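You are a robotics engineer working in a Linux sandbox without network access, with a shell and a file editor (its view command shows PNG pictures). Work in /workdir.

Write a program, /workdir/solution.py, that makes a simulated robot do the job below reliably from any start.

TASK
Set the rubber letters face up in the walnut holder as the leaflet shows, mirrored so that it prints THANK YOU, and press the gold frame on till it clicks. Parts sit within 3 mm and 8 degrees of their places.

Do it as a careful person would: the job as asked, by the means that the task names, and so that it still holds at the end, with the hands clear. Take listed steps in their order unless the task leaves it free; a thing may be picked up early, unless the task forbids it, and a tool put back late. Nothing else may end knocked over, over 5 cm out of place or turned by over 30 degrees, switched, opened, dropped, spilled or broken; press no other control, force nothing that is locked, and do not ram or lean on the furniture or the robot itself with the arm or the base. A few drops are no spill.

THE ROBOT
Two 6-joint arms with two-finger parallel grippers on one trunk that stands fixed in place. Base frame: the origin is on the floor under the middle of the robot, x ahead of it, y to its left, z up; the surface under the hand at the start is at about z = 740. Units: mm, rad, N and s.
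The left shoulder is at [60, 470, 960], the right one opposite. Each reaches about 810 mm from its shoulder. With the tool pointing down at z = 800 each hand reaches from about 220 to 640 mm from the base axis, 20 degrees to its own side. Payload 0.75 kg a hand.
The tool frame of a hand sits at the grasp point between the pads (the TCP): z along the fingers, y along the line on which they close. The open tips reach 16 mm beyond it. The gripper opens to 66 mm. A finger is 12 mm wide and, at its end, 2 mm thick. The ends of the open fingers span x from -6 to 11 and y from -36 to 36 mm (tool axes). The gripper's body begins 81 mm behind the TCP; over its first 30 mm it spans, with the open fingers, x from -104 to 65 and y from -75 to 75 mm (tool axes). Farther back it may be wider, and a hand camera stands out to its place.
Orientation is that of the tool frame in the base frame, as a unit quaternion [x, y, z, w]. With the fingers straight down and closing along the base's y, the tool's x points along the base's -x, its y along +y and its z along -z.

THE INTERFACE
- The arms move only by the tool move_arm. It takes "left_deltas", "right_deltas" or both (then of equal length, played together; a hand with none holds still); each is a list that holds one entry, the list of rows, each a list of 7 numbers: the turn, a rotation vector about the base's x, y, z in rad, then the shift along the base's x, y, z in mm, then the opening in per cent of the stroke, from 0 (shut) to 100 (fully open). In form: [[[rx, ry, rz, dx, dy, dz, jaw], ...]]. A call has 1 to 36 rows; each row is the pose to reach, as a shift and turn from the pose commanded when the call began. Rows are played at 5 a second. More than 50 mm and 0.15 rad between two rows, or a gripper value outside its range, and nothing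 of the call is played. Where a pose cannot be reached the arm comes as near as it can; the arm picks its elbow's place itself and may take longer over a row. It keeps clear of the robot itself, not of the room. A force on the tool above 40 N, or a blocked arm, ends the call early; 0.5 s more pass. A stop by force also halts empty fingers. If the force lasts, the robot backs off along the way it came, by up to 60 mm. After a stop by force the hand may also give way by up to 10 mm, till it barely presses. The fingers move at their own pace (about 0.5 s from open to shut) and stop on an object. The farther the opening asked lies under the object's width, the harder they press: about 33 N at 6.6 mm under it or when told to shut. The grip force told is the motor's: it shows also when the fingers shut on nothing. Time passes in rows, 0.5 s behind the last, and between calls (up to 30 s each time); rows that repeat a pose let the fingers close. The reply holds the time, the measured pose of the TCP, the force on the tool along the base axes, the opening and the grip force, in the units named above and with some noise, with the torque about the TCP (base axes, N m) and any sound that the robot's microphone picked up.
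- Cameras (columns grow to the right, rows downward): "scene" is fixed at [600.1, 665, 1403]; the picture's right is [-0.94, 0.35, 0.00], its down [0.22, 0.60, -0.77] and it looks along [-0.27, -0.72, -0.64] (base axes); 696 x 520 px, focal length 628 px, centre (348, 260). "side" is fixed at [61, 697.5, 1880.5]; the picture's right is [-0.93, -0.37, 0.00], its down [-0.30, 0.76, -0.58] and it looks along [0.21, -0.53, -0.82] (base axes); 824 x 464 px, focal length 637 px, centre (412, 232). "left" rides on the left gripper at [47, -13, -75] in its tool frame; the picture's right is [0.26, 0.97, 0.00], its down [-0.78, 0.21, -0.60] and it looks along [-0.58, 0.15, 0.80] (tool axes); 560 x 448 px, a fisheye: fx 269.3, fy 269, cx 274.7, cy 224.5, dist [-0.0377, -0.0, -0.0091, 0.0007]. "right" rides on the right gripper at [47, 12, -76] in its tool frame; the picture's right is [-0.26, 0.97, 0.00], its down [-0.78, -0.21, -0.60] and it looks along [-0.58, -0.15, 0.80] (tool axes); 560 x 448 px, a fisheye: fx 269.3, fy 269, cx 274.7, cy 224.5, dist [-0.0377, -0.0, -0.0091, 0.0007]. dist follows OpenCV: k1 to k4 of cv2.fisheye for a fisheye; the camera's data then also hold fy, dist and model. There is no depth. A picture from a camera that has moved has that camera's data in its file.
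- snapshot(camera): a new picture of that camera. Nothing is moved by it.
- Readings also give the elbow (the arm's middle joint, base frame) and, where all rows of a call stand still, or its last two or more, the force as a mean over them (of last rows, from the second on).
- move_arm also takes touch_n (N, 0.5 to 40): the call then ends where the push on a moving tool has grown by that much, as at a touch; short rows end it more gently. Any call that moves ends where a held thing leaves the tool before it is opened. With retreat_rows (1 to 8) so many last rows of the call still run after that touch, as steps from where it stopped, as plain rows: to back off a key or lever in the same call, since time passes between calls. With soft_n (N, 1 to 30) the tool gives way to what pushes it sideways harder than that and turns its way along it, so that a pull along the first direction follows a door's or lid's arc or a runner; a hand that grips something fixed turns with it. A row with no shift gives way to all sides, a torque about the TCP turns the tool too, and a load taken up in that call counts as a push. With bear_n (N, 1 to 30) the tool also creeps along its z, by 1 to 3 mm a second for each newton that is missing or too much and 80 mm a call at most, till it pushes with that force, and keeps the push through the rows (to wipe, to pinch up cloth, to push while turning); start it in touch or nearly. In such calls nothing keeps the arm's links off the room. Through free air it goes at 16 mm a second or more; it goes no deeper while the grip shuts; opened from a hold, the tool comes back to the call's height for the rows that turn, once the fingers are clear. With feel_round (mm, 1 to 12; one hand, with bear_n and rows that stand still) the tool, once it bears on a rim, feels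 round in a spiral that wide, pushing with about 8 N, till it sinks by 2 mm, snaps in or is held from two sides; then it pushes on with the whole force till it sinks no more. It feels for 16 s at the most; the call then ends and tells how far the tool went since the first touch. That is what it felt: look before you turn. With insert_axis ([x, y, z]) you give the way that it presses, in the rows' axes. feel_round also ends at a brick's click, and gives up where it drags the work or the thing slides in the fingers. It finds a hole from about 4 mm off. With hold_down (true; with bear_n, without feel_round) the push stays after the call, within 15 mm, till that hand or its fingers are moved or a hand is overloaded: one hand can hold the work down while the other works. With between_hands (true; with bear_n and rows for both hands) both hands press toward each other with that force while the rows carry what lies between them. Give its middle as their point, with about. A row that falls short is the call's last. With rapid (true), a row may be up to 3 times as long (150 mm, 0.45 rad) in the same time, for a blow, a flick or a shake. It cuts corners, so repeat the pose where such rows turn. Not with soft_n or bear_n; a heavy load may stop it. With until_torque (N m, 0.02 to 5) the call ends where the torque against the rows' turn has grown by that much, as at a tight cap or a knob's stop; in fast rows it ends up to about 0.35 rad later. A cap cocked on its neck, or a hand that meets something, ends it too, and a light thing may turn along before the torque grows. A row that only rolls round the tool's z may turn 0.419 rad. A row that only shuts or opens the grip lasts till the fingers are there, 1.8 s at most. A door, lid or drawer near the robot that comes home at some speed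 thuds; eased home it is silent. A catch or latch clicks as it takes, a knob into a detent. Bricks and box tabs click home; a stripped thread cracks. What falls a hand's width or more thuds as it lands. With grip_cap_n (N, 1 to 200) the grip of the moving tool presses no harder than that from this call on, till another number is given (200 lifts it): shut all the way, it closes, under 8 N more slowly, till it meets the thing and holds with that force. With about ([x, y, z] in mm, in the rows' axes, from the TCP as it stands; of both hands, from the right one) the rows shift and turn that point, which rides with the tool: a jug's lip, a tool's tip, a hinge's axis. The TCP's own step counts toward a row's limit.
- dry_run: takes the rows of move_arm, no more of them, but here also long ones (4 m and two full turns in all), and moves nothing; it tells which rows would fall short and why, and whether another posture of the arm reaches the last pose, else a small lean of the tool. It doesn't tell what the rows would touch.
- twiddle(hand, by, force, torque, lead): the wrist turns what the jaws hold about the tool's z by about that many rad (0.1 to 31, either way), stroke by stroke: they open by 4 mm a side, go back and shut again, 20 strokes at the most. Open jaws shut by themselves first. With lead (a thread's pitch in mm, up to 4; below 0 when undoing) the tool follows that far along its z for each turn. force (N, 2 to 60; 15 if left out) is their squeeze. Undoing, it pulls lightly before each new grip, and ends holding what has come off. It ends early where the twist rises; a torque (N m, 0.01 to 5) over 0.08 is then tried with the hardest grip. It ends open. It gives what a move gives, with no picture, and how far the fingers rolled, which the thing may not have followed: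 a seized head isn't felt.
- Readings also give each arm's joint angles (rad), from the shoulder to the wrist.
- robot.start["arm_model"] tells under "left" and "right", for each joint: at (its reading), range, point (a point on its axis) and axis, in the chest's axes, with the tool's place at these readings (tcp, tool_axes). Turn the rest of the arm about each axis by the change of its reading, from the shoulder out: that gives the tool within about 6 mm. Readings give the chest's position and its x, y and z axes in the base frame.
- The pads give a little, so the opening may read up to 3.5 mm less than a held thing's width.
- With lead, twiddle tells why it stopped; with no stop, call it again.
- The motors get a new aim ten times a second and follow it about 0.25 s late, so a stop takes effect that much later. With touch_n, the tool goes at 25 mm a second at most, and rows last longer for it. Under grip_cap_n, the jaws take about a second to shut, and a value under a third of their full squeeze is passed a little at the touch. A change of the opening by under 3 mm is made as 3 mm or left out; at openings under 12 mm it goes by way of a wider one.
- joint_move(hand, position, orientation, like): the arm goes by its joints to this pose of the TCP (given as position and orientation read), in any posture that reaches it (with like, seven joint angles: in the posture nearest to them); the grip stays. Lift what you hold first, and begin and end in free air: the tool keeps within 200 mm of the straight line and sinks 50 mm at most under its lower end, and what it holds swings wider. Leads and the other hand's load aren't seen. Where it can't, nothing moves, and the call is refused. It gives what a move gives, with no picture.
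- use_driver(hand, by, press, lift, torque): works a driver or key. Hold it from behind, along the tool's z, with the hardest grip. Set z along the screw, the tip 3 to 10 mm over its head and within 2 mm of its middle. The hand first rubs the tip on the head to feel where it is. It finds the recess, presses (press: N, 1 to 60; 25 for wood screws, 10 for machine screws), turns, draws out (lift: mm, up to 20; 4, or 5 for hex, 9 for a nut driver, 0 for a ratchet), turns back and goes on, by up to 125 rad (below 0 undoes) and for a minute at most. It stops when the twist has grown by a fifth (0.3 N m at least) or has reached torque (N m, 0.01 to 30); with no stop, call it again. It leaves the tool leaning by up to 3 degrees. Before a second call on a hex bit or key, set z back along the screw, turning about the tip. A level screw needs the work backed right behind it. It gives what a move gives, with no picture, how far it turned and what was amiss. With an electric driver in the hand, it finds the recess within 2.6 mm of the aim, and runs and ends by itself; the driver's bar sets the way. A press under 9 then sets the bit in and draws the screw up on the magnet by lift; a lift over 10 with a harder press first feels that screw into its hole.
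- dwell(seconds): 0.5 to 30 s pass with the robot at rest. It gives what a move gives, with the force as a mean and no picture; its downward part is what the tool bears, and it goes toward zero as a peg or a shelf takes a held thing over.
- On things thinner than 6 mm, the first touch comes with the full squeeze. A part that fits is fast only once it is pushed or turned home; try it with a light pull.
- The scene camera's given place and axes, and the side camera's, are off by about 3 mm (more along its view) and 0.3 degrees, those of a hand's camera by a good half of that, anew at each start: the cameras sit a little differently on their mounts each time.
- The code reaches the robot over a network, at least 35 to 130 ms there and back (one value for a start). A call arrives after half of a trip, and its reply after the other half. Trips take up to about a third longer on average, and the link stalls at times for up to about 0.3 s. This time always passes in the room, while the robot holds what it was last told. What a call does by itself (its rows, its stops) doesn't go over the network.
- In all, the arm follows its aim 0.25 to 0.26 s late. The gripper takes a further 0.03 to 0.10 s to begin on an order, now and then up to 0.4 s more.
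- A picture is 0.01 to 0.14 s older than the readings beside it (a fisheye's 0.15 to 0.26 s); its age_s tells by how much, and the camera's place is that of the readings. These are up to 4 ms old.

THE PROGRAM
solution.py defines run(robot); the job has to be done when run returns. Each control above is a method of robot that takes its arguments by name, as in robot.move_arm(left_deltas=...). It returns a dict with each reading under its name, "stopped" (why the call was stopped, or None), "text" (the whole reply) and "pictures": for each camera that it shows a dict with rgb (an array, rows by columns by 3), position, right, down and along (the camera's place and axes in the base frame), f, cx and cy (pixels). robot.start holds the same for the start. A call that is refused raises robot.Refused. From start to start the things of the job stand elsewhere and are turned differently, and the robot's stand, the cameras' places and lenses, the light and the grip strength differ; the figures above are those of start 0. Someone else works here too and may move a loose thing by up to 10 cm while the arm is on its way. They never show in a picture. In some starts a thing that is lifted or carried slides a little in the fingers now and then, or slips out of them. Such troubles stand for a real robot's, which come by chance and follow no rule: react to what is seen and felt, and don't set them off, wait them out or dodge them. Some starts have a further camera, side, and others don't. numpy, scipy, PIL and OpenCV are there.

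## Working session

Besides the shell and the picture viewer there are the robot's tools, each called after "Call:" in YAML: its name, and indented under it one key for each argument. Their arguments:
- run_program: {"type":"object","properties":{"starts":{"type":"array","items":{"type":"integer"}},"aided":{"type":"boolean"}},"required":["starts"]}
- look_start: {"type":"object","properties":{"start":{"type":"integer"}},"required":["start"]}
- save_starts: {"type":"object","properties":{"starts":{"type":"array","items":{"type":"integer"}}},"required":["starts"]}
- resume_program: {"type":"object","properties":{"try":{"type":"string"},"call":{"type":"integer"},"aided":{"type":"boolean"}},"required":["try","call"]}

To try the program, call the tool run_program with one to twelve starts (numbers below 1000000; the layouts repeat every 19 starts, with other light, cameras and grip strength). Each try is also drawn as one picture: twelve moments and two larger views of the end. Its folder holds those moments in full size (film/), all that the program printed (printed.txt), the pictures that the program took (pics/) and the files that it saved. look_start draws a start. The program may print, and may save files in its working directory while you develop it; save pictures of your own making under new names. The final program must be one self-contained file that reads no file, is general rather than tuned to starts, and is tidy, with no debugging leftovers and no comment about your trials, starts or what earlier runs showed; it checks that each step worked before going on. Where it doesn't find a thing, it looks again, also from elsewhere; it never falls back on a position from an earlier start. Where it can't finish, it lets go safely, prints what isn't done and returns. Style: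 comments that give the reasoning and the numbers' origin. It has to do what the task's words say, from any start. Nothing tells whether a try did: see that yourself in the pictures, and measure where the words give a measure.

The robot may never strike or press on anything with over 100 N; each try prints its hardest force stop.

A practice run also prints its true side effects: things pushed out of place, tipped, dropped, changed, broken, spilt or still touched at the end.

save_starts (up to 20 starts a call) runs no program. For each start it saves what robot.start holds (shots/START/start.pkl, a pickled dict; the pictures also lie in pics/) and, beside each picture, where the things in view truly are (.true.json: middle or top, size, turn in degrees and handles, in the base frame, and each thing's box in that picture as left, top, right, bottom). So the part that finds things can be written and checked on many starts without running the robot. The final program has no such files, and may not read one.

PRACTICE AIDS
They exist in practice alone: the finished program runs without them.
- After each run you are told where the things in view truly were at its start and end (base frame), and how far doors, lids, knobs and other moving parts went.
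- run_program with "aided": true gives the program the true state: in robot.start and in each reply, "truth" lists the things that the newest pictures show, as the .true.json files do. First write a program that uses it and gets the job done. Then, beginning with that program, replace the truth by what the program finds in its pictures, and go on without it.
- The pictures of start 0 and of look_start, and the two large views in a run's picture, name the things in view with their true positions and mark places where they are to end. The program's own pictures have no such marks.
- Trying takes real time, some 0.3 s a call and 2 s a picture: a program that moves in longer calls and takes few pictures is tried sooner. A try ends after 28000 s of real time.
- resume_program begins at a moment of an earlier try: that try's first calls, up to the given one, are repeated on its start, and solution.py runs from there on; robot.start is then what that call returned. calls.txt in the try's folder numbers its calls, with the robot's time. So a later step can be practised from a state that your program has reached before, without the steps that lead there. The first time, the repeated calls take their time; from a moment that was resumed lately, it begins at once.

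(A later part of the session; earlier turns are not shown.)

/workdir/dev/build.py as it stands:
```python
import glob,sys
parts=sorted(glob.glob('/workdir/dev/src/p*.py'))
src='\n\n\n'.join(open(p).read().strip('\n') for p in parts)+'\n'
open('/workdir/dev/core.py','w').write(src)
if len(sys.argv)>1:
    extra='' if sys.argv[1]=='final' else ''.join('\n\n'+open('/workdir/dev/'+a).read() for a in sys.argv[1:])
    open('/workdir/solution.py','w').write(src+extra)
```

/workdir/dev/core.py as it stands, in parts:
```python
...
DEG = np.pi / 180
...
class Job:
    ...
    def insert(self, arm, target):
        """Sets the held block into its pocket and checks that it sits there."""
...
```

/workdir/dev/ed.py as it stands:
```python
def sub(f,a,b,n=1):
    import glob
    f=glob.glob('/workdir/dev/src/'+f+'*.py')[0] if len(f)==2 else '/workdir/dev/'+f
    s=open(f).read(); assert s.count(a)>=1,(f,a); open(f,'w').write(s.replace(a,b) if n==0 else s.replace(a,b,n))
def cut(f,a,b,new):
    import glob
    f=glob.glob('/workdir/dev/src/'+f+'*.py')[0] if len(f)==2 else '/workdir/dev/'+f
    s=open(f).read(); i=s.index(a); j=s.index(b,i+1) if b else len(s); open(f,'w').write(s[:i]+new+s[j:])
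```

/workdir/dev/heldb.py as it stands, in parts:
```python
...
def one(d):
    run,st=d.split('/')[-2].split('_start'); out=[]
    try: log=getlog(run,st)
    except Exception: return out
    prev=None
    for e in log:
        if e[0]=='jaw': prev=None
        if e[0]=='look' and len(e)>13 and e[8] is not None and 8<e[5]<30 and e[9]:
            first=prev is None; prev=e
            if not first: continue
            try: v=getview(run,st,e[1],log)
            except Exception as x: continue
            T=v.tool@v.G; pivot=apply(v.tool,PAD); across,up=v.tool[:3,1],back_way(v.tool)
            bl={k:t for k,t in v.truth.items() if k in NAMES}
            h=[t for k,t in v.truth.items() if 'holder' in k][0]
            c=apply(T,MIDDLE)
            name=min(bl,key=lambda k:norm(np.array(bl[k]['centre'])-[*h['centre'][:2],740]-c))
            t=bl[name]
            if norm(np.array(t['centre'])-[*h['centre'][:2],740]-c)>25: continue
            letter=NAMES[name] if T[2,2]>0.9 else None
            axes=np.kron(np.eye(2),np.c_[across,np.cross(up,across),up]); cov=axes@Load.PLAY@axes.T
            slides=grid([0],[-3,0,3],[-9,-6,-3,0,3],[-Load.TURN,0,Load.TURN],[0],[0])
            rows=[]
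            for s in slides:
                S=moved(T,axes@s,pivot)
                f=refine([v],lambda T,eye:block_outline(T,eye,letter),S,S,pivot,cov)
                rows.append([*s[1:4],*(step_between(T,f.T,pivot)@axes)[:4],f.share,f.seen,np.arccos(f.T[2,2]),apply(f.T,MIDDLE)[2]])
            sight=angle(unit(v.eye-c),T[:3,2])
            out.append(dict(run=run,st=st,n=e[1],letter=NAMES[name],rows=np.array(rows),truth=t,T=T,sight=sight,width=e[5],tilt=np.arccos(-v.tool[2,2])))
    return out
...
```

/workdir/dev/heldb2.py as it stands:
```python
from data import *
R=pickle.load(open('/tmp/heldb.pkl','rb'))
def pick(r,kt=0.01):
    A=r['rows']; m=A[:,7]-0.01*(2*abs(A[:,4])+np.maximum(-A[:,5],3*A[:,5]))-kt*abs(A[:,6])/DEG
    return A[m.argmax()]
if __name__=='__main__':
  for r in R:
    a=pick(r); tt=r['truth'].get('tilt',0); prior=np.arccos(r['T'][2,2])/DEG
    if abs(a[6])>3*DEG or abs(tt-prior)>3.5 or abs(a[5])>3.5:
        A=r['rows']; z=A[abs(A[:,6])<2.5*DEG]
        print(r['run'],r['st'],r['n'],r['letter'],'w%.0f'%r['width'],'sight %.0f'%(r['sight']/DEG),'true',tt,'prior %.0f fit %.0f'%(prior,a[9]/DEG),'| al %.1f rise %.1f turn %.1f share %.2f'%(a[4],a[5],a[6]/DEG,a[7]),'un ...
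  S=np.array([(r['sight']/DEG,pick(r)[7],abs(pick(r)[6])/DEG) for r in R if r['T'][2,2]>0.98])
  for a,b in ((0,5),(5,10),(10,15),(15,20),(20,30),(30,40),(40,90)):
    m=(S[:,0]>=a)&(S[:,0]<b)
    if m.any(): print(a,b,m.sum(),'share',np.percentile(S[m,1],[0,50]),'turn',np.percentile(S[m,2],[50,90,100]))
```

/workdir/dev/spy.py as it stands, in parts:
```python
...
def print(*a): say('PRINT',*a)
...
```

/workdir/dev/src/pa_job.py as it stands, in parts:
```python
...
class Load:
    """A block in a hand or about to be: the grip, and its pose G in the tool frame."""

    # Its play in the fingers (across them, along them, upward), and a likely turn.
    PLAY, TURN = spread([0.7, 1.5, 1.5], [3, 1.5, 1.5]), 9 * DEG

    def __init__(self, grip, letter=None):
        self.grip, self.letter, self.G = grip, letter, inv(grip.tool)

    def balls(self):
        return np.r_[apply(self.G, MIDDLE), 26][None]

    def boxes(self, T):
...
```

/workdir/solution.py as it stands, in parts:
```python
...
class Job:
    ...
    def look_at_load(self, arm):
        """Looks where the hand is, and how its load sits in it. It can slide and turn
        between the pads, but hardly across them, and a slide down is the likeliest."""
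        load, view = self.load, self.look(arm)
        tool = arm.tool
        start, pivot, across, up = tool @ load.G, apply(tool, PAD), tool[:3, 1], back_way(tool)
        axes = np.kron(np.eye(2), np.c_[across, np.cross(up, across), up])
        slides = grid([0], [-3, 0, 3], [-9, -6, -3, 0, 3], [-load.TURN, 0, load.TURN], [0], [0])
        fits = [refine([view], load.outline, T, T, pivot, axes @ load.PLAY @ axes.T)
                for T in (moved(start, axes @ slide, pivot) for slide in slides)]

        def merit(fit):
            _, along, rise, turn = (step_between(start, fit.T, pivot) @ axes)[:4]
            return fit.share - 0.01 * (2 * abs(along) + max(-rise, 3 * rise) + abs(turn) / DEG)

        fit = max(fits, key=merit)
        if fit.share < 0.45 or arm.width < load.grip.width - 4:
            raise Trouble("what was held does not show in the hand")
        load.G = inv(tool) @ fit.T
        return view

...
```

```bash
cd /workdir/dev && sed -i 's/            if not first: continue/            if first and os.environ.get("LATER") or not first and not os.environ.get("LATER"): continue/' heldb.py && LATER=1 python3 heldb.py | head -2 && cat > /tmp/q.py <<'E'
import sys; sys.path.insert(0,'/workdir/dev')
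from heldb2 import *
for r in R:
    tt=r['truth'].get('tilt',0); prior=np.arccos(r['T'][2,2])/DEG
    a,b=pick(r),pick(r,0.02)
    if (abs(tt-prior)>3.5 or abs(a[6])>3*DEG) and not (r['run']=='031' and r['st'] in('225','227') and r['letter'] in 'OU'):
        print(r['run'],r['st'],r['n'],r['letter'],'sight %.0f'%(r['sight']/DEG),'true',tt,'prior %.0f fit %.0f / %.0f'%(prior,a[9]/DEG,b[9]/DEG),'share %.2f %.2f'%(a[7],b[7]))
E
python3 /tmp/q.py; sed -n 1,136p src/p3_hand.py | grep -n "mount\|MOUNT\|PAD" ; grep -n "mount" src/p4_arm.py
```

```text
24
223
12:PAD = np.array([4., 0., 10.])       # the middle of the fingers' last 10 mm, where they grip
44:        self.mount = self.find_mount(snapshot(robot, hand))
69:    def find_mount(self, picture):
133:        view = View(snapshot(self.robot, self.hand), self.tool @ self.mount)
```

```bash
cd /workdir/dev && cat > /tmp/q.py <<'E'
import sys; sys.path.insert(0,'/workdir/dev')
from heldb2 import *
S=np.array([(r['sight']/DEG,abs(pick(r,0.02)[9]/DEG-r['truth'].get('tilt',0)),abs(pick(r,0.02)[6])/DEG,pick(r,0.02)[7]) for r in R if r['T'][2,2]>0.98])
for a,b in ((0,10),(10,15),(15,20),(20,30),(30,90)):
    m=(S[:,0]>=a)&(S[:,0]<b)
    print(a,b,m.sum(),'tilt err',np.percentile(S[m,1],[50,90,100]),'turn',np.percentile(S[m,2],[50,90,100]),'share',S[m,3].min().round(2))
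print('lowest share',sorted(round(pick(r,0.02)[7],2) for r in R)[:6])
E
python3 heldb.py | head -2|tail -1; python3 /tmp/q.py
sed -i 's/spread(\[0.7, 1.5, 1.5\], \[3, 1.5, 1.5\]), 9 \* DEG/spread([0.7, 1.5, 1.5], 1.5), 9 * DEG/' src/pa_job.py; python3 build.py spy.py; python3 heldb.py | head -2|tail -1; python3 /tmp/q.py
```

```text
287
0 10 21 tilt err [0.52 1.48 6.68] turn [0.6  1.17 6.55] share 0.63
10 15 19 tilt err [0.64 1.36 2.48] turn [0.7  1.16 2.25] share 0.66
15 20 61 tilt err [0.5  1.08 1.42] turn [0.69 1.53 2.1 ] share 0.6
20 30 102 tilt err [0.46 0.84 1.12] turn [0.48 1.01 2.26] share 0.56
30 90 55 tilt err [0.54 1.7  2.25] turn [0.64 1.06 2.  ] share 0.61
lowest share [np.float64(0.48), np.float64(0.5), np.float64(0.54), np.float64(0.55), np.float64(0.56), np.float64(0.56)]
287
0 10 21 tilt err [0.49 1.16 2.56] turn [0.23 0.63 1.35] share 0.62
10 15 19 tilt err [0.54 1.18 2.27] turn [0.64 1.02 2.01] share 0.65
15 20 61 tilt err [0.49 0.92 1.34] turn [0.61 1.36 1.77] share 0.57
20 30 102 tilt err [0.46 0.84 1.03] turn [0.43 0.87 1.88] share 0.56
30 90 55 tilt err [0.44 1.38 2.96] turn [0.44 0.85 1.73] share 0.62
lowest share [np.float64(0.48), np.float64(0.5), np.float64(0.51), np.float64(0.51), np.float64(0.55), np.float64(0.55)]
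```

```bash
cd /workdir/dev && cat > /tmp/q.py <<'E'
import sys; sys.path.insert(0,'/workdir/dev')
from heldb2 import *
for r in sorted(R,key=lambda r:pick(r,0.02)[7])[:6]:
    a=pick(r,.02); print(r['run'],r['st'],r['n'],r['letter'],'w%.0f'%r['width'],'sight %.0f'%(r['sight']/DEG),'true',r['truth'].get('tilt',0),'fit %.0f'%(a[9]/DEG),a[3:8],'max %.2f'%r['rows'][:,7].max())
E
python3 /tmp/q.py
```

```text
030 215 205 K w17 sight 109 true 100 fit 99 [-0.32 -0.54  0.95 -0.    0.48] max 0.48
030 219 200 U w23 sight 127 true 91 fit 90 [ 0.32  0.07 -0.22  0.    0.5 ] max 0.50
026 210 245 U w23 sight 75 true 90 fit 90 [ 0.39  0.49 -0.2  -0.    0.51] max 0.61
030 216 230 A w23 sight 67 true 92 fit 90 [-0.16 -0.55 -0.52 -0.01  0.51] max 0.52
031 231 184 leaf w23 sight 127 true 91 fit 90 [ 0.25 -0.52 -0.05  0.    0.55] max 0.60
031 229 201 U w23 sight 75 true 89 fit 90 [ 0.44  0.72 -0.33 -0.    0.55] max 0.68
```

```bash
cd /workdir/dev && cat > /tmp/e.py <<'E'
import sys; sys.path.insert(0,'/workdir/dev')
from ed import *
sub('pa','''        """Looks where the hand is, and how its load sits in it. It can slide and turn
        between the pads, but hardly across them, and a slide down is the likeliest."""''','''        """Looks where the hand is, and how its load sits in it. It can slide and turn
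        between the pads, but hardly across them, and a slide down is the likeliest. A turn
        needs clear proof: from above, edges behind a block can pass for its foot."""''')
sub('pa','''            return fit.share - 0.01 * (2 * abs(along) + max(-rise, 3 * rise) + abs(turn) / DEG)''','''            return fit.share - 0.02 * (abs(along) + max(-rise / 2, 1.5 * rise) + abs(turn) / DEG)''')
sub('pa','if fit.share < 0.45 or arm.width','if fit.share < 0.4 or arm.width')
E
python3 /tmp/e.py && python3 build.py final && cd .. && python3 -m pyflakes solution.py 2>&1 | head; awk 'length>100' solution.py | wc -l; wc -l solution.py; cp solution.py dev/solution_032.py; sed -n 1,150p solution.py
```

```text
python3.13: No module named pyflakes
0
2331 solution.py
"""Sets the rubber letters in the walnut holder and presses the gold frame on.

Lengths are in mm, angles in rad. Unless a name says otherwise, places are given in
the board's frame: its origin lies on the table under the middle of the holder, x
points away from the robot, y runs along the holder to the robot's left, z is up.
"""
import functools
import re

import cv2
import numpy as np
from scipy.spatial.transform import Rotation

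DEG = np.pi / 180
UP = np.array([0., 0., 1.])
RNG = np.random.default_rng(0)

# Sizes of the kit, as measured on its parts.
TABLE_Z = 740.                      # in the base frame; the hands refine it by sight
BOARD = np.array([120., 270.])      # half sizes
BOARD_TOP = 10.
HOLDER = np.array([22., 112.])
HOLDER_TOP = 40.
POCKET = np.array([12.5, 9.5])
POCKET_DEPTH = 12.
PITCH = 23.
FRAME = np.array([25., 115.])
FRAME_HEIGHT = 14.
WINDOW = np.array([9.7, 102.])
SHEET = np.array([211., 292.])      # the leaflet's half width and its length
SHEET_LEAN = 30 * DEG


# ---------------------------------------------------------------- poses

def rx(a):
    c, s = np.cos(a), np.sin(a)
    return np.array([[1, 0, 0], [0, c, -s], [0, s, c]])


def ry(a):
    c, s = np.cos(a), np.sin(a)
    return np.array([[c, 0, s], [0, 1, 0], [-s, 0, c]])


def rz(a):
    c, s = np.cos(a), np.sin(a)
    return np.array([[c, -s, 0], [s, c, 0], [0, 0, 1]])


def rot(vector):
    return cv2.Rodrigues(np.array(vector, float))[0]


def rotvec(R):
    return Rotation.from_matrix(R).as_rotvec()


def pose(R=None, p=(0, 0, 0)):
    T = np.eye(4)
    if R is not None:
        T[:3, :3] = R
    T[:3, 3] = p
    return T


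def inv(T):
    return pose(T[:3, :3].T, -T[:3, :3].T @ T[:3, 3])


def apply(T, points):
    return np.asarray(points, float) @ T[:3, :3].T + T[:3, 3]


def shifted(T, shift):
    return pose(T[:3, :3], T[:3, 3] + shift)


def moved(T, step, pivot):
    """T after a step of six numbers: a shift, and a turn about the pivot."""
    R = rot(step[3:])
    return pose(R, pivot + step[:3] - R @ pivot) @ T


def step_between(start, end, pivot):
    """The step that `moved` needs to get from one pose to the other."""
    M = end @ inv(start)
    return np.r_[apply(M, pivot) - pivot, rotvec(M[:3, :3])]


def spread(shift, turn):
    """Covariance of a step from its standard deviations in mm and degrees."""
    return np.diag(np.r_[np.ones(3) * shift, np.ones(3) * turn * DEG] ** 2)


def norm(v):
    return np.linalg.norm(v, axis=-1)


def unit(v):
    return v / (norm(v)[..., None] + 1e-12)


def angle(a, b):
    return np.arccos(np.clip(unit(a) @ unit(b), -1, 1))


def box(low, high, T=None):
    """A box as (pose of its middle, half sizes); its corners are given in frame T."""
    low, high = np.array(low, float), np.array(high, float)
    middle = pose(p=(low + high) / 2)
    return (middle if T is None else T @ middle), (high - low) / 2


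def hidden(points, eye, boxes):
    """Which points lie behind one of the boxes, seen from the eye."""
    hit = np.zeros(len(points), bool)
    for T, half in boxes:
        start = (points - T[:3, 3]) @ T[:3, :3]
        way = (eye - points) @ T[:3, :3] + 1e-9
        a, b = (-half - start) / way, (half - start) / way
        hit |= (np.minimum(np.maximum(a, b).min(1), 1)
                > np.maximum(np.minimum(a, b).max(1), 0))
    return hit


def distances(points, boxes):
    """Signed distance of each point from the nearest of the boxes."""
    T, half = np.array([b[0] for b in boxes]), np.array([b[1] for b in boxes])
    d = np.abs((points - T[:, None, :3, 3]) @ T[:, :3, :3]) - half[:, None]
    return (norm(np.maximum(d, 0)) + np.minimum(d.max(-1), 0)).min(0)


# ---------------------------------------------------------------- pictures

# Edges are judged on the logarithm of the colour, so that the light cancels out.
# BRIGHT parts the walnut from what is round it, WARM (red over blue) the board from
# the table, GOLD (green over blue) the frame from the board. ANY takes a change of
# colour in either sense, for the pale blocks, which stand before all of these, and
# PALE the border of what has their colour: coarser, but not misled by grain or shadow.
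BRIGHT, WARM, GOLD, ANY, PALE = range(5)
FEATURES = np.array([[1 / 3, 1 / 3, 1 / 3], [1, 0, -1], [0, 1, -1]], np.float32)
CONTRAST = np.array([0.25, 0.25, 0.35, 0.10, 0.4], np.float32)    # that of a clear edge


def sample(image, uv):
    """Bilinear values of an image at any array of pixel places; zero outside it."""
    flat = uv.reshape(-1, 2).astype(np.float32)
    grid = np.r_[flat, np.zeros((1024 - len(flat) % 1024, 2), np.float32)]
    values = cv2.remap(image, grid.reshape(-1, 1024, 2), None, cv2.INTER_LINEAR)
```

```bash
cd /workdir/dev && cat src/p3_hand.py src/p4_arm.py
```

```text
# ---------------------------------------------------------------- the hand's shape

STROKE = 66.
# Corners of a finger in the tool frame, with y counted outward from half the opening,
# as triangulated in the hand cameras' pictures: its blade, and its root.
BLADE = np.array([[-0.1, -1, 13.6], [9.7, -0.9, 13.7], [8.6, 1.5, 15.7], [0, 1.5, 15.7],
                  [-22.3, 5.1, -49], [20, 6, -39], [18, 19.3, -29.2], [-20, 20, -35]])
ROOT = np.array([[20, 6, -39], [18, 19.3, -29.2], [-22.3, 5.1, -49], [28, 6, -47],
                 [28, 26, -47], [24, 27, -72], [21, 5, -72], [-28, 5, -72]])
PAD = np.array([4., 0., 10.])       # the middle of the fingers' last 10 mm, where they grip
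# Rail, housing, camera and wrist: they fill the span that the robot's data give.
BODY = (([-30, -75, -111], [30, 75, -72]), ([-112, -26, -140], [-30, 26, -81]),
        ([30, -28, -111], [65, 28, -68]), ([-38, -38, -235], [38, 38, -111]))


def finger(corners, width, side):
    return (corners + [0, width / 2, 0]) * [1, side, 1]


def lines(corners, pairs, count):
    return np.concatenate([np.linspace(corners[i], corners[j], count) for i, j in pairs])


def finger_outline(width):
    """The three edges of each finger that always stand against the room."""
    rows = []
    for side in (-1, 1):
        p = finger(BLADE, width, side)
        rows += [edge(p[0], p[4], [-1, -side, 0], BRIGHT, 1.5),
                 edge(p[0], p[1], [0, -side, 1], BRIGHT, 0.7),
                 edge(p[2], p[6], [1, side, 0], BRIGHT, 1.5)]
    return np.concatenate(rows)


def mask_hull(view, points, margin):
    """Takes what the points cover, and a margin in pixels, out of the view's mask."""
    hull = cv2.convexHull(np.round(view.project(points) * 8).astype(np.int32))
    cv2.fillConvexPoly(view.mask, hull, 0, shift=3)
    cv2.polylines(view.mask, [hull], True, 0, 2 * margin, shift=3)


def mask_fingers(view, tool, width):
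    pairs = [(i, j) for i in range(8) for j in range(i)]
    for side in (-1, 1):
        for part in (BLADE, ROOT):
            mask_hull(view, apply(tool, lines(finger(part, width, side), pairs, 5)), 4)
    view.mask[-45:] = 0             # the gripper's body


@functools.lru_cache(None)
def hand_spheres(width):
    """The hand as balls (x, y, z, radius) that include the room it should be given:
    little at the fingertips, which are guided by sight, 7 mm round the body."""
    balls = []
    for side in (-1, 1):
        blade = lines(finger(BLADE, width, side), ((0, 4), (1, 5), (2, 6), (3, 7)), 9)
        balls.append(np.c_[blade, 1 + (16 - blade[:, 2]) / 16])
        balls.append(np.c_[finger(ROOT, width, side), np.full(len(ROOT), 7)])
    for low, high in BODY:
        axes = [np.linspace(a + 9, b - 9, int(np.ceil((b - a - 18) / 24)) + 1)
                for a, b in zip(low, high)]
        middles = grid(*axes)
        balls.append(np.c_[middles, np.full(len(middles), 19)])
    return np.concatenate(balls)


def clearance(tool, width, solids, load=np.zeros((0, 4))):
    """The least gap between the solids and the hand with its load, beyond their room."""
    balls = np.r_[hand_spheres(round(width)), load]
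    return (distances(apply(tool, balls[:, :3]), solids) - balls[:, 3]).min()


# ---------------------------------------------------------------- the arm's kinematics

# The links and joint ranges of robot.start["arm_model"], in one sense for both arms.
SHOULDER = {"left": np.array([60., 470, 960]), "right": np.array([60., -470, 960])}
SENSE = {"left": np.array([-1, 1, 1, -1, 1, -1]), "right": np.ones(6)}
UPPER_ARM, FOREARM, WRIST_TO_TCP = np.array([59.6, 0, 300]), 300., 199.7
# The ranges are cut to keep the elbow bent (straight at 0.2) and the wrist unflipped.
LOWEST = np.array([-2.9, -1.6, 0.5, -1.5, 0.3, -2.95])
HIGHEST = np.array([2.9, 1.15, 2.75, 1.5, 2.1, 2.95])
# The robot keeps these points of its hand out of a bar across its front, which ends at
# x = 200 and z = 860 of the base frame; both are fitted to what dry_run refuses.
GUARDED = np.concatenate([np.linspace([0, 17 * y, 16], [16 * x, 58 * y, -91], 8)
                          for x in (-1, 1) for y in (-1, 1)]
                         + [grid([-32, 38], [-17, 17], [-64, -94]), [[-95, 0, -118]]])


def chain(hand, q):
    """The tool's pose in the base frame, and a point and the axis of each joint."""
    waist = rz(q[0])
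    upper = waist @ ry(q[1])
    fore = upper @ ry(q[2])
    wrist = fore @ rz(q[3]) @ ry(q[4])
    shoulder = SHOULDER[hand]
    elbow = shoulder + upper @ UPPER_ARM
    centre = elbow + fore[:, 2] * FOREARM
    return (pose(wrist @ rz(q[5]), centre + wrist[:, 2] * WRIST_TO_TCP),
            np.array([shoulder, shoulder, elbow, centre, centre, centre]),
            np.array([UP, waist[:, 1], waist[:, 1], fore[:, 2], wrist[:, 1], wrist[:, 2]]))


def joints_for(hand, T):
    """The elbow-up joint angles for a tool pose; too far off, the arm comes out straight."""
    centre = T[:3, 3] - T[:3, 2] * WRIST_TO_TCP - SHOULDER[hand]
    upper, offset = norm(UPPER_ARM), np.arctan2(UPPER_ARM[0], UPPER_ARM[2])
    bend = np.arccos(np.clip((centre @ centre - upper ** 2 - FOREARM ** 2)
                             / (2 * upper * FOREARM), -1, 1))
    waist = np.arctan2(centre[1], centre[0])
    shoulder = (np.arctan2(np.hypot(*centre[:2]), centre[2]) - offset
                - np.arctan2(FOREARM * np.sin(bend), upper + FOREARM * np.cos(bend)))
    M = (rz(waist) @ ry(shoulder + bend + offset)).T @ T[:3, :3]
    return np.array([waist, shoulder, bend + offset, np.arctan2(M[1, 2], M[0, 2]),
                     np.arccos(np.clip(M[2, 2], -1, 1)), np.arctan2(M[2, 1], -M[2, 0])])


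def gap_to_bar(hand, q):
    points = apply(chain(hand, q)[0], GUARDED)
    return np.maximum(points[:, 0] - 200, points[:, 2] - 860).min()


def jacobian(points, axes, pivot):
    return np.r_[np.cross(axes, pivot - points).T, axes.T]


def gravity(hand, q):
    """Torque of the arm's weight on each joint in N m, from rough masses of the links."""
    tool, points, axes = chain(hand, q)
    torque = np.zeros(6)
    for kg, middle, joints in ((0.8, (points[1] + points[2]) / 2, 2),
                               (0.7, (points[2] + points[3]) / 2, 3),
                               (1.0, points[3] + 80 * tool[:3, 2], 6)):
        torque[:joints] -= kg * 9.81e-3 * jacobian(points, axes, middle)[2, :joints]
    return torque
# ---------------------------------------------------------------- the arms

# What stands between the readings and the true hand, with its likely size: an offset
# in each joint (the tool is 2 to 6 degrees off), sag per N m in four of them, a shift
# of the base against the board, and what the fingers leave unknown of the camera's seat.
ERROR_MEAN = np.r_[np.zeros(6), np.array([-0.15, -0.05, 0, 0]) * DEG, np.zeros(9)]
ERROR_SIZE = np.r_[np.array([1.5, 0.8, 1, 3.5, 2.2, 3.5, 0.1, 0.2, 0.3, 0.1]) * DEG,
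                   5, 5, 2, 1, 1, 1, np.full(3, 0.2 * DEG)]
UNMODELLED = spread(0.6, 0.15)      # the scatter of pictures about that model
YIELD = np.array([0, 2.9, 2.2, 5, 1.6, 0]) / 1000      # of each joint, in rad per N m


def lag(hand, q):
    """How far the joints rest beyond their aims, when going up and when going down:
    they droop under their load and trail by their friction. From the readings, in mrad."""
    load = gravity(hand, q)
    droop = np.array([0, 2.7, -1.8, 0, 0.3, 0]) + 1000 * YIELD * load
    friction = np.array([2.3, 8 + 1.73 * load[1], 6.7, 2, 3.5, 3.2])
    return (droop - friction) / 1000, (droop + friction) / 1000


class Trouble(Exception):
    """A step did not go as planned; the job looks again and goes on from there."""


def snapshot(robot, camera):
    return robot.snapshot(camera=camera)["pictures"][camera]


class Arm:
    """One arm. It learns from its camera where its hand truly is, and aims its
    joints beyond their goals by their friction, so that they come to rest on them."""

    def __init__(self, robot, hand, base):
        self.robot, self.hand = robot, hand
        self.begin_learning(base)
        self.aim = None
        self.jaw = STROKE
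        self.clicks = 0                 # how many this arm's moves have caused
        self.read(robot.start)
        self.raised = self.q
        if self.width < STROKE - 2:
            self.set_jaw(STROKE)
        self.mount = self.find_mount(snapshot(robot, hand))

    # ------------------------------------------------------------ where the hand is

    def begin_learning(self, base):
        """Starts from the bare readings, with the robot's base at this pose."""
        self.base = base
        self.errors, self.error_cov = ERROR_MEAN.copy(), np.diag(ERROR_SIZE ** 2)
        self.sightings = []
        self.rest = np.zeros(6)         # the step that the last picture added to the model

    def read(self, reply):
        """Takes in a reply. The joint angles come rounded, so the pose refines them."""
        hand = self.hand
        self.reply, self.width = reply, reply[hand + "_width"]
        self.clicks += bool(re.search("heard.*(snap|click)", reply["text"]))
        told = pose(Rotation.from_quat(reply[hand + "_orientation"]).as_matrix(),
                    reply[hand + "_position"])
        q = np.delete(reply[hand + "_joint angles"], 2) * SENSE[hand]
        T, points, axes = chain(hand, q)
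        weight = np.r_[14, 14, 14, 1400, 1400, 1400]       # one over each reading's noise
        A = jacobian(points, axes, T[:3, 3]) * weight[:, None]
        miss = step_between(T, told, T[:3, 3]) * weight
        self.q = q + np.linalg.solve(A.T @ A + 1000 ** 2 * np.eye(6), A.T @ miss)

    def find_mount(self, picture):
        """The camera's pose in the tool frame, set right by the fingers that it sees."""
        given = inv(chain(self.hand, self.q)[0]) @ camera_pose(picture)
        view, outline, cov = View(picture, given), finger_outline(self.width), spread(1.6, 0.2)
        fits = [fit_outline(view, lambda T, eye: outline, np.eye(4), view.eye, cov, (5, 3, 2))
                for _ in range(3)]
        return inv(max(fits, key=lambda fit: fit.share).T) @ given

    def model(self, q):
        """The tool's pose at the readings q, and its derivative by the errors."""
        errors, load = self.errors, gravity(self.hand, q)
        T, points, axes = chain(self.hand, q + errors[:6] + np.r_[0, errors[6:10], 0] * load)
        J = jacobian(points, axes, T[:3, 3])
        J = np.c_[J, J[:, 1:5] * load[1:5], np.eye(6, 3), np.kron(np.eye(2), T[:3, :3])]
        T = self.base @ shifted(T, errors[10:13]) @ pose(rot(errors[16:]), errors[13:16])
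        return T, np.kron(np.eye(2), self.base[:3, :3]) @ J

    @property
    def tool(self):
        T = self.model(self.q)[0]
        return moved(T, self.rest, T[:3, 3])

    def joints(self, tool):
        """The readings at which the tool truly has this pose."""
        errors = self.errors
        T = moved(tool, -self.rest, tool[:3, 3])
        T = inv(self.base) @ T @ inv(pose(rot(errors[16:]), errors[13:16]))
        q = joints_for(self.hand, shifted(T, -errors[10:13])) - errors[:6]
        return q - np.r_[0, errors[6:10], 0] * gravity(self.hand, q)

    def reaches(self, tool, spare=0.):
        q = self.joints(tool)
        in_range = ((q > LOWEST + spare) & (q < HIGHEST - spare)).all()
        return in_range and gap_to_bar(self.hand, q) > 0

    def doubt(self):
        """Covariance of the tool's pose, about the TCP."""
        J = self.model(self.q)[1]
        return J @ self.error_cov @ J.T + 2 * UNMODELLED

    def learn(self, tool, info):
        """Adds a sighting of the tool's true pose and fits the errors to all of them
        anew, robustly, so that a picture that was misread does no lasting harm."""
        self.sightings.append((self.q, tool, np.linalg.solve(np.eye(6) + info @ UNMODELLED, info)))
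        for turn in range(4 if len(self.sightings) < 8 else 2):
            H = np.diag(ERROR_SIZE ** -2)
            pull = H @ (ERROR_MEAN - self.errors)
            for q, seen, weight in self.sightings:
                T, J = self.model(q)
                miss = step_between(T, seen, T[:3, 3])
                if len(self.sightings) >= 8 or turn > 1:
                    weight = weight / (1 + miss @ weight @ miss / 12)
                H, pull = H + J.T @ weight @ J, pull + J.T @ weight @ miss
            self.error_cov = np.linalg.inv(H)
            self.errors = self.errors + self.error_cov @ pull
        self.correct(tool)

    def correct(self, tool):
        """Takes this as the tool's true pose, for the moves up to the next picture."""
        T = self.model(self.q)[0]
        self.rest = step_between(T, tool, T[:3, 3])

    def view(self):
        """A picture from the hand's camera, placed by the model, with the fingers masked."""
        view = View(snapshot(self.robot, self.hand), self.tool @ self.mount)
        mask_fingers(view, self.tool, self.width)
        return view

    # ------------------------------------------------------------ moving

    def rebase(self):
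        """Rows count from the last command, which is unknown at the start and after a
        stop. A joint move to where the hand already is makes it known."""
        aim = self.q - lag(self.hand, self.q)[1]
        T = chain(self.hand, aim)[0]
        try:
            self.read(self.robot.joint_move(
                hand=self.hand, position=T[:3, 3].tolist(),
                orientation=Rotation.from_matrix(T[:3, :3]).as_quat().tolist(),
                like=list(self.reply[self.hand + "_joint angles"])))
            self.aim = aim
        except self.robot.Refused:
            self.aim = self.q           # a stop leaves the command at the measured pose

    def send(self, aims, **options):
        """Plays the joints' aims as rows, 36 to a call unless it would turn by over pi."""
        while aims:
            start, rows = chain(self.hand, self.aim)[0], []
            for aim in aims[:36]:
                step = step_between(start, chain(self.hand, aim)[0], start[:3, 3])
                rows.append([*step[3:].tolist(), *step[:3].tolist(), 100 * self.jaw / STROKE])
                if norm(step[3:]) > 2.8:
                    break
            self.read(self.robot.move_arm(**{self.hand + "_deltas": [rows]}, **options))
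            self.aim, aims = aim, aims[len(rows):]
            if self.reply["stopped"] or "short" in self.reply["text"]:
                self.aim = None
                raise Trouble(f"the {self.hand} arm was stopped "
                              f"({self.reply['stopped'] or 'a row fell short'})")

    def play(self, goals, hold=1):
        """Leads the readings through the goals, a row each, and holds the last for so
        many rows. A joint that is not to move keeps its aim."""
        if self.aim is None:
            self.rebase()
        aims, last, way = [self.aim], self.q, np.zeros(6, int)
        for goal in goals:
            going = np.abs(goal - last) > 4e-4
            way = np.where(going, np.sign(goal - last), way)
            last = np.where(going, goal, last)
            aim = np.where(going, goal - np.where(way > 0, *lag(self.hand, goal)), aims[-1])
            step = step_between(*(chain(self.hand, q)[0] for q in (aims[-1], aim)),
                                chain(self.hand, aim)[0][:3, 3])
            rows = int(max(norm(step[:3]) / 45, norm(step[3:]) / 0.14)) + 1   # a row's limits
            aims += list(np.linspace(aims[-1], aim, rows + 1)[1:])
        self.send(aims[1:] + aims[-1:] * hold)

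    def travel(self, corners, pace=28.):
        """Moves by straight lines in the joints, at most `pace` mm a row, easing in and
        out. A turn counts by the way of the hand's farthest part, 230 mm off."""
        length = [0.]
        for a, b in zip(corners, corners[1:]):
            T, points, axes = chain(self.hand, (a + b) / 2)
            step = jacobian(points, axes, T[:3, 3]) @ (b - a)
            length.append(length[-1] + max(norm(step[:3]), 230 * norm(step[3:]), 1e-3))
        rows = int(1.25 * length[-1] / pace) + 1
        speed = np.minimum(np.minimum(np.arange(rows), np.arange(rows)[::-1]) + 1, 3)
        along = np.cumsum(speed) / speed.sum() * length[-1]
        self.play(np.array([np.interp(along, length, q) for q in corners.T]).T)

    def line(self, tool, pace=15.):
        """Moves the tool along a straight line."""
        start = self.tool
        step = step_between(start, tool, start[:3, 3])
        parts = int(max(norm(step[:3]) / 15, norm(step[3:]) / 0.1)) + 1
        tools = [moved(start, step * (k + 1) / parts, start[:3, 3]) for k in range(parts)]
        self.travel(np.array([self.q] + [self.joints(T) for T in tools]), pace)

    def wrist_turn(self, point, shift, yaw=0.):
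        """The turn of the wrist alone that shifts a point of the tool sideways. The wrist
        has the least friction, and 1 mm costs it only 0.3 degrees of lean."""
        T, points, axes = chain(self.hand, self.q + self.errors[:6])
        J = jacobian(points, axes, apply(T, point))[:, 3:]
        wanted = np.r_[self.base[:3, :3].T @ [*shift[:2], 0], 0, 0, yaw]
        weight = np.array([1, 1, 0.1, 10, 10, 100])     # height and lean count little
        turn = np.linalg.lstsq(J * weight[:, None], wanted * weight, rcond=None)[0]
        return np.r_[0, 0, 0, turn]

    def trim(self, point, tool, length=0.):
        """By the wrist, brings a point of the tool over its place at this tool pose to
        0.25 mm, and as well the end of a load of this length. Such small turns fall
        about 0.25 mm short."""
        for _ in range(3):
            miss = step_between(self.tool, tool, apply(self.tool, point))
            if max(norm(miss[:2]), abs(miss[5]) * length) < 0.25:
                break
            shift = miss[:2] + 0.25 * unit(miss[:2])
            self.play([self.q + self.wrist_turn(point, shift, miss[5] * bool(length))], hold=0)

    def push(self, point, newtons):
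        """Bears down with a point of the tool that touches, then eases off. Each joint is
        aimed past its place by what it yields to that force, so the point stays put."""
        T, points, axes = chain(self.hand, self.q)
        torque = -newtons * jacobian(points, axes, apply(T, point))[2] / 1000
        shares = [*np.linspace(0, 1, 7)[1:], 1, 1, 1, 1, 0.5, 0]
        self.send([self.aim + share * YIELD * torque for share in shares])

    def set_jaw(self, width):
        """Opens or shuts the fingers and waits until they are at rest."""
        if self.aim is None:
            self.rebase()
        self.jaw = width
        for _ in range(4):
            before = self.width
            self.send([self.aim] * 2)
            if abs(self.width - width) < 1.5 or abs(self.width - before) < 0.4:
                break
```

```bash
cd /workdir/dev && cat src/p5_ground.py src/p8_scene.py
```

```text
# ---------------------------------------------------------------- board and holder

BOARD_BOX = box([*-BOARD, 0], [*BOARD, BOARD_TOP])
HOLDER_BOX = box([*-HOLDER, BOARD_TOP], [*HOLDER, HOLDER_TOP])


def pocket_place(slot):
    """The middle of a pocket's mouth; slot 0 is at the robot's right."""
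    return np.array([0, (slot - 4) * PITCH, HOLDER_TOP])


def rim(middle, half, kind, sense, gap, weight=1.):
    """A level rectangle's outline; sense is 1 where the feature is higher outside."""
    signs = np.array([[1, 1, 0], [-1, 1, 0], [-1, -1, 0], [1, -1, 0], [1, 1, 0]])
    corners = middle + signs * np.r_[half, 0]
    return np.concatenate([edge(a, b, sense * unit(a + b - 2 * middle), kind, gap, weight)
                           for a, b in zip(corners, corners[1:])])


@functools.lru_cache(None)
def pocket_rim(slot):
    """An empty pocket is darker than the walnut round it."""
    return rim(pocket_place(slot), POCKET, BRIGHT, 1, 4, 0.7)


def ground_outline(eye, seated=(), blockers=()):
    """Board, holder and the letters in it as seen from the eye. Shadows blur foot edges."""
    outline = np.concatenate([
        box_outline([*-HOLDER, BOARD_TOP], [*HOLDER, HOLDER_TOP], eye, BRIGHT, 1, 4, 0.3, 0.5),
        box_outline([*-BOARD, 0], [*BOARD, BOARD_TOP], eye, WARM, -1, 8, 0.3),
        *(seated_outline(slot, eye) if slot in seated else pocket_rim(slot) for slot in range(9))])
    blockers = [(HOLDER_BOX[0], HOLDER_BOX[1] - 0.1), *blockers]
    return outline[~hidden(outline[:, POINT], eye, blockers)]


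def find_board(picture):
    """The board's pose in the base frame; None if the picture does not show it."""
    view = View(picture, camera_pose(picture))
    tops = np.r_[rim(HOLDER_TOP * UP, HOLDER, BRIGHT, 1, 14, 2.),
                 rim(BOARD_TOP * UP, BOARD, WARM, -1, 24)]
    places = grid(np.arange(280, 580, 7.), np.arange(-240, 240, 7.), [TABLE_Z])
    fits = []
    for T in sweep([view], tops, places, np.arange(-24, 25, 3) * DEG, 3):
        fits.append(fit_outline(view, lambda T, eye: ground_outline(apply(inv(T), eye)),
                                T, T[:3, 3], np.diag([6, 6, 3, 0.006, 0.006, 0.03]) ** 2))
    fit = max(fits, key=lambda f: f.share * f.seen)
    if fit.share < 0.4:
        return None
    yaw = np.arctan2(fit.T[1, 0], fit.T[0, 0])
    return pose(rz(yaw), [*fit.T[:2, 3], TABLE_Z])


def place_view(arm, view, seated, blockers):
    """Puts a hand's view right by the board and holder in it; tells if that worked."""
    def outline_at(T, eye):
        return ground_outline(apply(inv(T), eye), seated, blockers)

    start, pivot, cov = np.eye(4), arm.tool[:3, 3], arm.doubt()
    lost = np.trace(cov[:3, :3]) > 3 ** 2
    fit = refine([view], outline_at, start, start, pivot, cov)
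    for attempt in range(6):
        if fit.share > 0.6 and (attempt > 2 or not lost):
            break
        # The board lies loose, so it may have been nudged since the last picture.
        other = fit_outline(view, outline_at, start, pivot, cov + attempt * spread(1.2, 0.25))
        fit = max(fit, other, key=lambda f: f.share * f.seen)
    if fit.share < 0.37 or fit.seen < 15:
        return False
    view.T = inv(fit.T) @ view.T
    arm.learn(view.T @ inv(arm.mount), fit.info)
    return True


def place_by_letters(arm, view, blockers):
    """The holder has a millimetre or two of play between its cleats. While the frame
    hides it, only the letters in the frame's window tell where it stands."""
    glyphs = np.concatenate([seated_glyph(slot, view.eye) for slot in range(9)])
    glyphs = glyphs[~hidden(glyphs[:, POINT], view.eye, blockers)]
    fit = fit_outline(view, lambda T, eye: glyphs, np.eye(4), arm.tool[:3, 3],
                      spread(1.2, [0.15, 0.15, 0.4]), (5, 3, 2))
    if fit.share > 0.5:
        view.T = inv(fit.T) @ view.T
        arm.correct(view.T @ inv(arm.mount))


# ---------------------------------------------------------------- leaflet and frame

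SHEET_POSE = pose(ry(SHEET_LEAN), [0, 0, 6])    # its lower edge stands 6 mm above the table


def leaflet_outline():
    corners = apply(SHEET_POSE, [[0, -SHEET[0], 0], [0, SHEET[0], 0], [0, *SHEET],
                                 [0, -SHEET[0], SHEET[1]], [0, -SHEET[0], 0]])
    middle = corners[:4].mean(0)
    return np.concatenate([edge(a, b, unit(2 * middle - a - b), BRIGHT, 12)
                           for a, b in zip(corners, corners[1:])])


def find_leaflet(views):
    """The pose of the leaflet's lower edge; None if it does not show. The search begins
    15 mm behind the board, whose own edge looks much the same."""
    outline = leaflet_outline()
    places = grid(np.arange(BOARD[0] + 15, 320, 7.), np.arange(-260, 260, 10.), [0.])
    cov = np.diag([8, 12, 2, 0.006, 0.006, 0.04]) ** 2
    fits = [refine(views, lambda T, eye: outline, T, T, T[:3, 3], cov, (8, 6, 4, 3, 2))
            for T in sweep(views, outline, places, np.arange(-21, 22, 3) * DEG, 4)]
    fit = max(fits, key=lambda f: f.share * f.seen)
    return fit.T if fit.share > 0.38 else None


def frame_boxes(T, grow=0.):
    """The frame's two rails and its two ends, each as a plate and a skirt."""
    (x, y), (u, v), top = FRAME + grow, WINDOW - grow, FRAME_HEIGHT + grow
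    parts = (([u, -y, top - 3], [x, y, top]), ([x - 3, -y, -grow], [x, y, top]),
             ([-x, v, top - 3], [x, y, top]), ([-x, y - 3, -grow], [x, y, top]))
    return [box(low, high, side) for side in (T, T @ pose(rz(np.pi))) for low, high in parts]


def frame_outline(T, eye, blockers=()):
    """The frame's own origin lies under its middle, level with the skirt's lower edge."""
    outline = np.r_[
        box_outline([*-FRAME, 0], [*FRAME, FRAME_HEIGHT], apply(inv(T), eye), ANY, 1, 4, 0.4, 0.7),
        rim(FRAME_HEIGHT * UP, WINDOW, ANY, 1, 4)]
    return outline[~hidden(apply(T, outline[:, POINT]), eye, blockers)]


def ground_at(points, grounds):
    """The height of the table, or of the highest of the boxes, under each point."""
    height = np.zeros(points.shape[:-1])
    for T, half in grounds:
        over = (np.abs((points[..., :2] - T[:2, 3]) @ T[:2, :2]) < half[:2]).all(-1)
        height = np.where(over, np.maximum(height, T[2, 3] + half[2]), height)
    return height


def lowered(points, places, grounds):
    """The places, each raised until none of the points about it is under the ground."""
    height = (ground_at(places[:, None] + points, grounds) - points[:, 2]).max(1)
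    return np.c_[places[:, :2], height]


# The frame lies nearly along the holder, unless it fell: then it may lie at any turn, and
# lean on the holder with an end, or with a rail if it is still about alongside.
FRAME_LYING = [rz(yaw * DEG) for yaw in range(-30, 31, 3)]
FRAME_FALLEN = ([rz(yaw * DEG) @ rx(pitch * DEG) @ ry(roll * DEG) for yaw in range(-90, 90, 5)
                 for pitch, roll in [(0, 0), *grid([-12, 12], [-15, 0, 15])]]
                + [rz(yaw * DEG) @ ry(roll * DEG) for yaw in range(-15, 16, 5)
                   for roll in (-45, -30, -15, 15, 30, 45)])


def find_frame(views, turns, grounds, cov):
    """The best fit of the frame, resting on the grounds with about one of these turns."""
    tops = np.r_[rim(FRAME_HEIGHT * UP, FRAME, GOLD, -1, 20),
                 rim(FRAME_HEIGHT * UP, WINDOW, GOLD, 1, 20)]
    skirt = rim(np.zeros(3), FRAME, GOLD, 1, 20)[:, POINT]
    places, guesses = grid(np.arange(-150, 180, 5.), np.arange(-200, 201, 10.), [0]), []
    for R in turns:
        origins = lowered(skirt @ R.T, places, grounds)
        score = sum(agreement(view, tops, R, origins, 3) for view in views)
        guesses.append((score.max(), pose(R, origins[score.argmax()])))
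    guesses.sort(key=lambda guess: -guess[0])
    fits = [refine(views, frame_outline, T, T, T[:3, 3], cov, (8, 6, 6, 4, 3, 2))
            for _, T in guesses[:4 + len(turns) // 12]]
    return max(fits, key=lambda f: f.share * f.seen ** 0.5)
# ---------------------------------------------------------------- what is where

# The table, the cleats round the holder, and room for the heap of cloth at the right.
FIXTURES = [box([-400, -900, -50], [600, 900, 0]), BOARD_BOX, HOLDER_BOX,
            box([-31, -122, BOARD_TOP], [31, 122, 18]),
            box([-130, -600, 0], [170, -350, 40]), box([-110, -600, 0], [150, -395, 90])]
FRAME_SEAT = pose(p=[0, 0, 33])     # its 3 mm plate lies on the blocks' shoulders


def in_place(T, letter):
    """Whether a block is in its pocket, with a margin to the task's 3 mm and 8 degrees.
    Heights are hard to see, but one that has not dropped in stands 12 mm too high."""
    home = seat(LETTERS.index(letter))
    if letter in EITHER_WAY and T[:3, 0] @ home[:3, 0] < 0:
        T = T @ HALF_TURN
    miss = step_between(home, T, apply(home, MIDDLE))
    return norm(miss[:2]) < 2.5 and miss[2] < 5 and norm(miss[3:]) < 5 * DEG


def frame_height(T):
    """How far the frame's highest corner is above its seat; infinite if it is not over it."""
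    corners = apply(T, grid([-FRAME[0], FRAME[0]], [-FRAME[1], FRAME[1]], [0]))
    over = (np.abs(np.abs(corners[:, :2]) - FRAME) < 3).all() and T[2, 2] > 0
    return corners[:, 2].max() - FRAME_SEAT[2, 3] if over else np.inf


class Scene:
    """The things on the table, as last seen."""

    def __init__(self):
        self.leaflet = None
        self.frame = None
        self.seated = set()
        self.blocks = []
        self.doubtful = []          # pale spots that no block has explained
        self.missed = []            # places at which a block was not got hold of

    def sheet(self):
        """The leaflet; until it has been seen, a wall as near as it could stand."""
        if self.leaflet is None:
            return box([0, -500, 0], [20, 500, SHEET[1]], shifted(SHEET_POSE, [140, 0, 0]))
        return box([0, -SHEET[0], -6], [20, *SHEET], self.leaflet @ SHEET_POSE)

    def frame_box(self):
        return [] if self.frame is None else [box([*-FRAME, 0], [*FRAME, FRAME_HEIGHT], self.frame)]

    def grounds(self):
        return [BOARD_BOX, HOLDER_BOX] + self.frame_box()

    def things(self, without=None, grow=0.):
        """Boxes of all that stands on board and table, but for one block or the frame."""
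        boxes = [self.sheet()]
        if self.frame is not None and self.frame is not without:
            boxes += frame_boxes(self.frame, grow)
        boxes += seated_boxes(self.seated, -0.1)    # so that they do not hide their own edges
        for block in self.blocks:
            if block is not without:
                boxes += block_boxes(block.T, grow)
        return boxes

    def blockers(self, without=None):
        return [HOLDER_BOX] + self.things(without, 1.)

    def solids(self, without=None):
        return FIXTURES + self.things(without)

    def block(self, letter):
        return next((block for block in self.blocks if block.letter == letter), None)

    def misses(self, block):
        return sum(norm(place - block.middle) < 15 for place in self.missed)

    def waiting(self):
        """The loose blocks in the order of work. One that lies on the holder is in the
        way and comes first; those that are hard to take or to read come last."""
        def rank(block):
            slot = LETTERS.index(block.letter) if block.letter else len(LETTERS)
            return block.middle[2] < HOLDER_TOP, self.misses(block), slot

        loose = [block for block in self.blocks if rank(block)[2] not in self.seated]
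        return sorted(loose, key=rank)

    def is_seated(self, views, slot):
        """Whether the right letter sits in this pocket, the right way round and home;
        None if no view shows the pocket."""
        T, letter = seat(slot), LETTERS[slot]
        top = apply(T, BLOCK_TOP * UP)
        views = sorted((view for view in views if view.sees(top + grid([-8, 8], [-8, 8], [0])).all()
                        and unit(view.eye - top)[2] > 0.5), key=lambda v: -sharpness(v, top))[:2]
        others = [HOLDER_BOX] + seated_boxes(self.seated - {slot})

        def shows_it(view):
            match, read, face = read_face([view], T, np.arange(4) * np.pi / 2, 2.5)
            turned = letter not in EITHER_WAY + ("H",) and face[:3, 0] @ T[:3, 0] < 0.5
            fit = fit_block([view], T, letter, others, spread([1, 1, 3], 3))
            return (match > 0.75 and read == letter and not turned
                    and fit.share > 0.4 and in_place(fit.T, letter))

        return any(map(shows_it, views)) if views else None

    def check_seats(self, views):
        """Notes which letters are in; of a pocket that no view shows, nothing changes."""
        if self.frame is not None and norm(self.frame[:2, 3]) < FRAME[0]:
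            return                  # the frame covers them
        for slot in range(9):
            verdict = self.is_seated(views, slot)
            if verdict is not None:
                (self.seated.add if verdict else self.seated.discard)(slot)

    def add(self, block):
        """Enters a block; another one with its letter or at its place was an older sight."""
        self.blocks = [other for other in self.blocks if norm(other.middle - block.middle) > 15
                       and (other.letter is None or other.letter != block.letter)]
        if block.letter and in_place(block.T, block.letter):
            self.seated.add(LETTERS.index(block.letter))
        else:
            self.blocks.append(block)

    def examine(self, views, point, hints=()):
        """Enters the block that the views show near the point, if there is one."""
        grounds, blockers = self.grounds(), self.blockers()
        views = best_views(views, point, blockers)
        if not views:
            return None
        block = find_upright(views, point, grounds, blockers)
        if block is None:
            block, score = find_lying(views, point, grounds, blockers, list(hints))
            block = (find_upright(views, block.middle, grounds, blockers)
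                     or (block if score > 0.72 else None))
        if block:
            self.add(block)
        return block

    def rebuild(self, views):
        """Finds everything anew in a set of views."""
        self.blocks, self.doubtful = [], []
        middle = sorted(views, key=lambda view: norm(view.eye[:2] - [85, 0]))[:4]
        if self.leaflet is None:
            self.leaflet = find_leaflet(views)
        self.frame = self.locate_frame(middle)
        self.check_seats(views)
        grounds, blockers = self.grounds(), self.blockers()
        for point, _ in pale_spots(views, grounds, blockers):
            near = best_views(views, point, blockers)
            if near and self.is_open(point):
                block = find_upright(near, point, grounds, blockers)
                if block and self.block(block.letter) is None:
                    self.add(block)
        # The rest, with the upright blocks out of the picture.
        for point, _ in pale_spots(views, grounds, self.blockers())[:8]:
            if len(self.blocks) + len(self.seated) < 9 and self.is_open(point):
                if self.examine(views, point) is None:
                    self.doubtful.append(point)

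    def is_open(self, point):
        """Whether there is room at the point for a block that is not yet known."""
        return distances(point[None], self.things())[0] > 7

    def locate_frame(self, views):
        """The frame's pose: on the holder, where it was, or else anywhere on the board.
        Of its outline on the holder, 0.55 or more is found, and under 0.45 if it is not there."""
        letters = seated_boxes(self.seated, 0.5)

        def settle(T):
            return refine(views, lambda T, eye: frame_outline(T, eye, letters),
                          T, T, T[:3, 3], spread(3, 2), (6, 4, 3, 2))

        fit = max((settle(shifted(FRAME_SEAT, UP * z)) for z in (0, 6, 12)), key=lambda f: f.share)
        if fit.share > 0.52 and frame_height(fit.T) < 6:
            return fit.T
        if self.frame is not None:
            fit = max(fit, settle(self.frame), key=lambda f: f.share)
        stamp = box([*-HOLDER, 0], [*HOLDER, HOLDER_TOP + 4])
        for turns, grounds, cov in ((FRAME_LYING, [BOARD_BOX], spread([4, 6, 1], [0.4, 0.4, 2.5])),
                                    (FRAME_FALLEN, [BOARD_BOX, stamp], spread(6, 8))):
            if fit.share < 0.6:
                fit = max(fit, find_frame(views, turns, grounds, cov), key=lambda f: f.share)
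        return fit.T if fit.share > 0.5 and fit.seen > 60 else None
```

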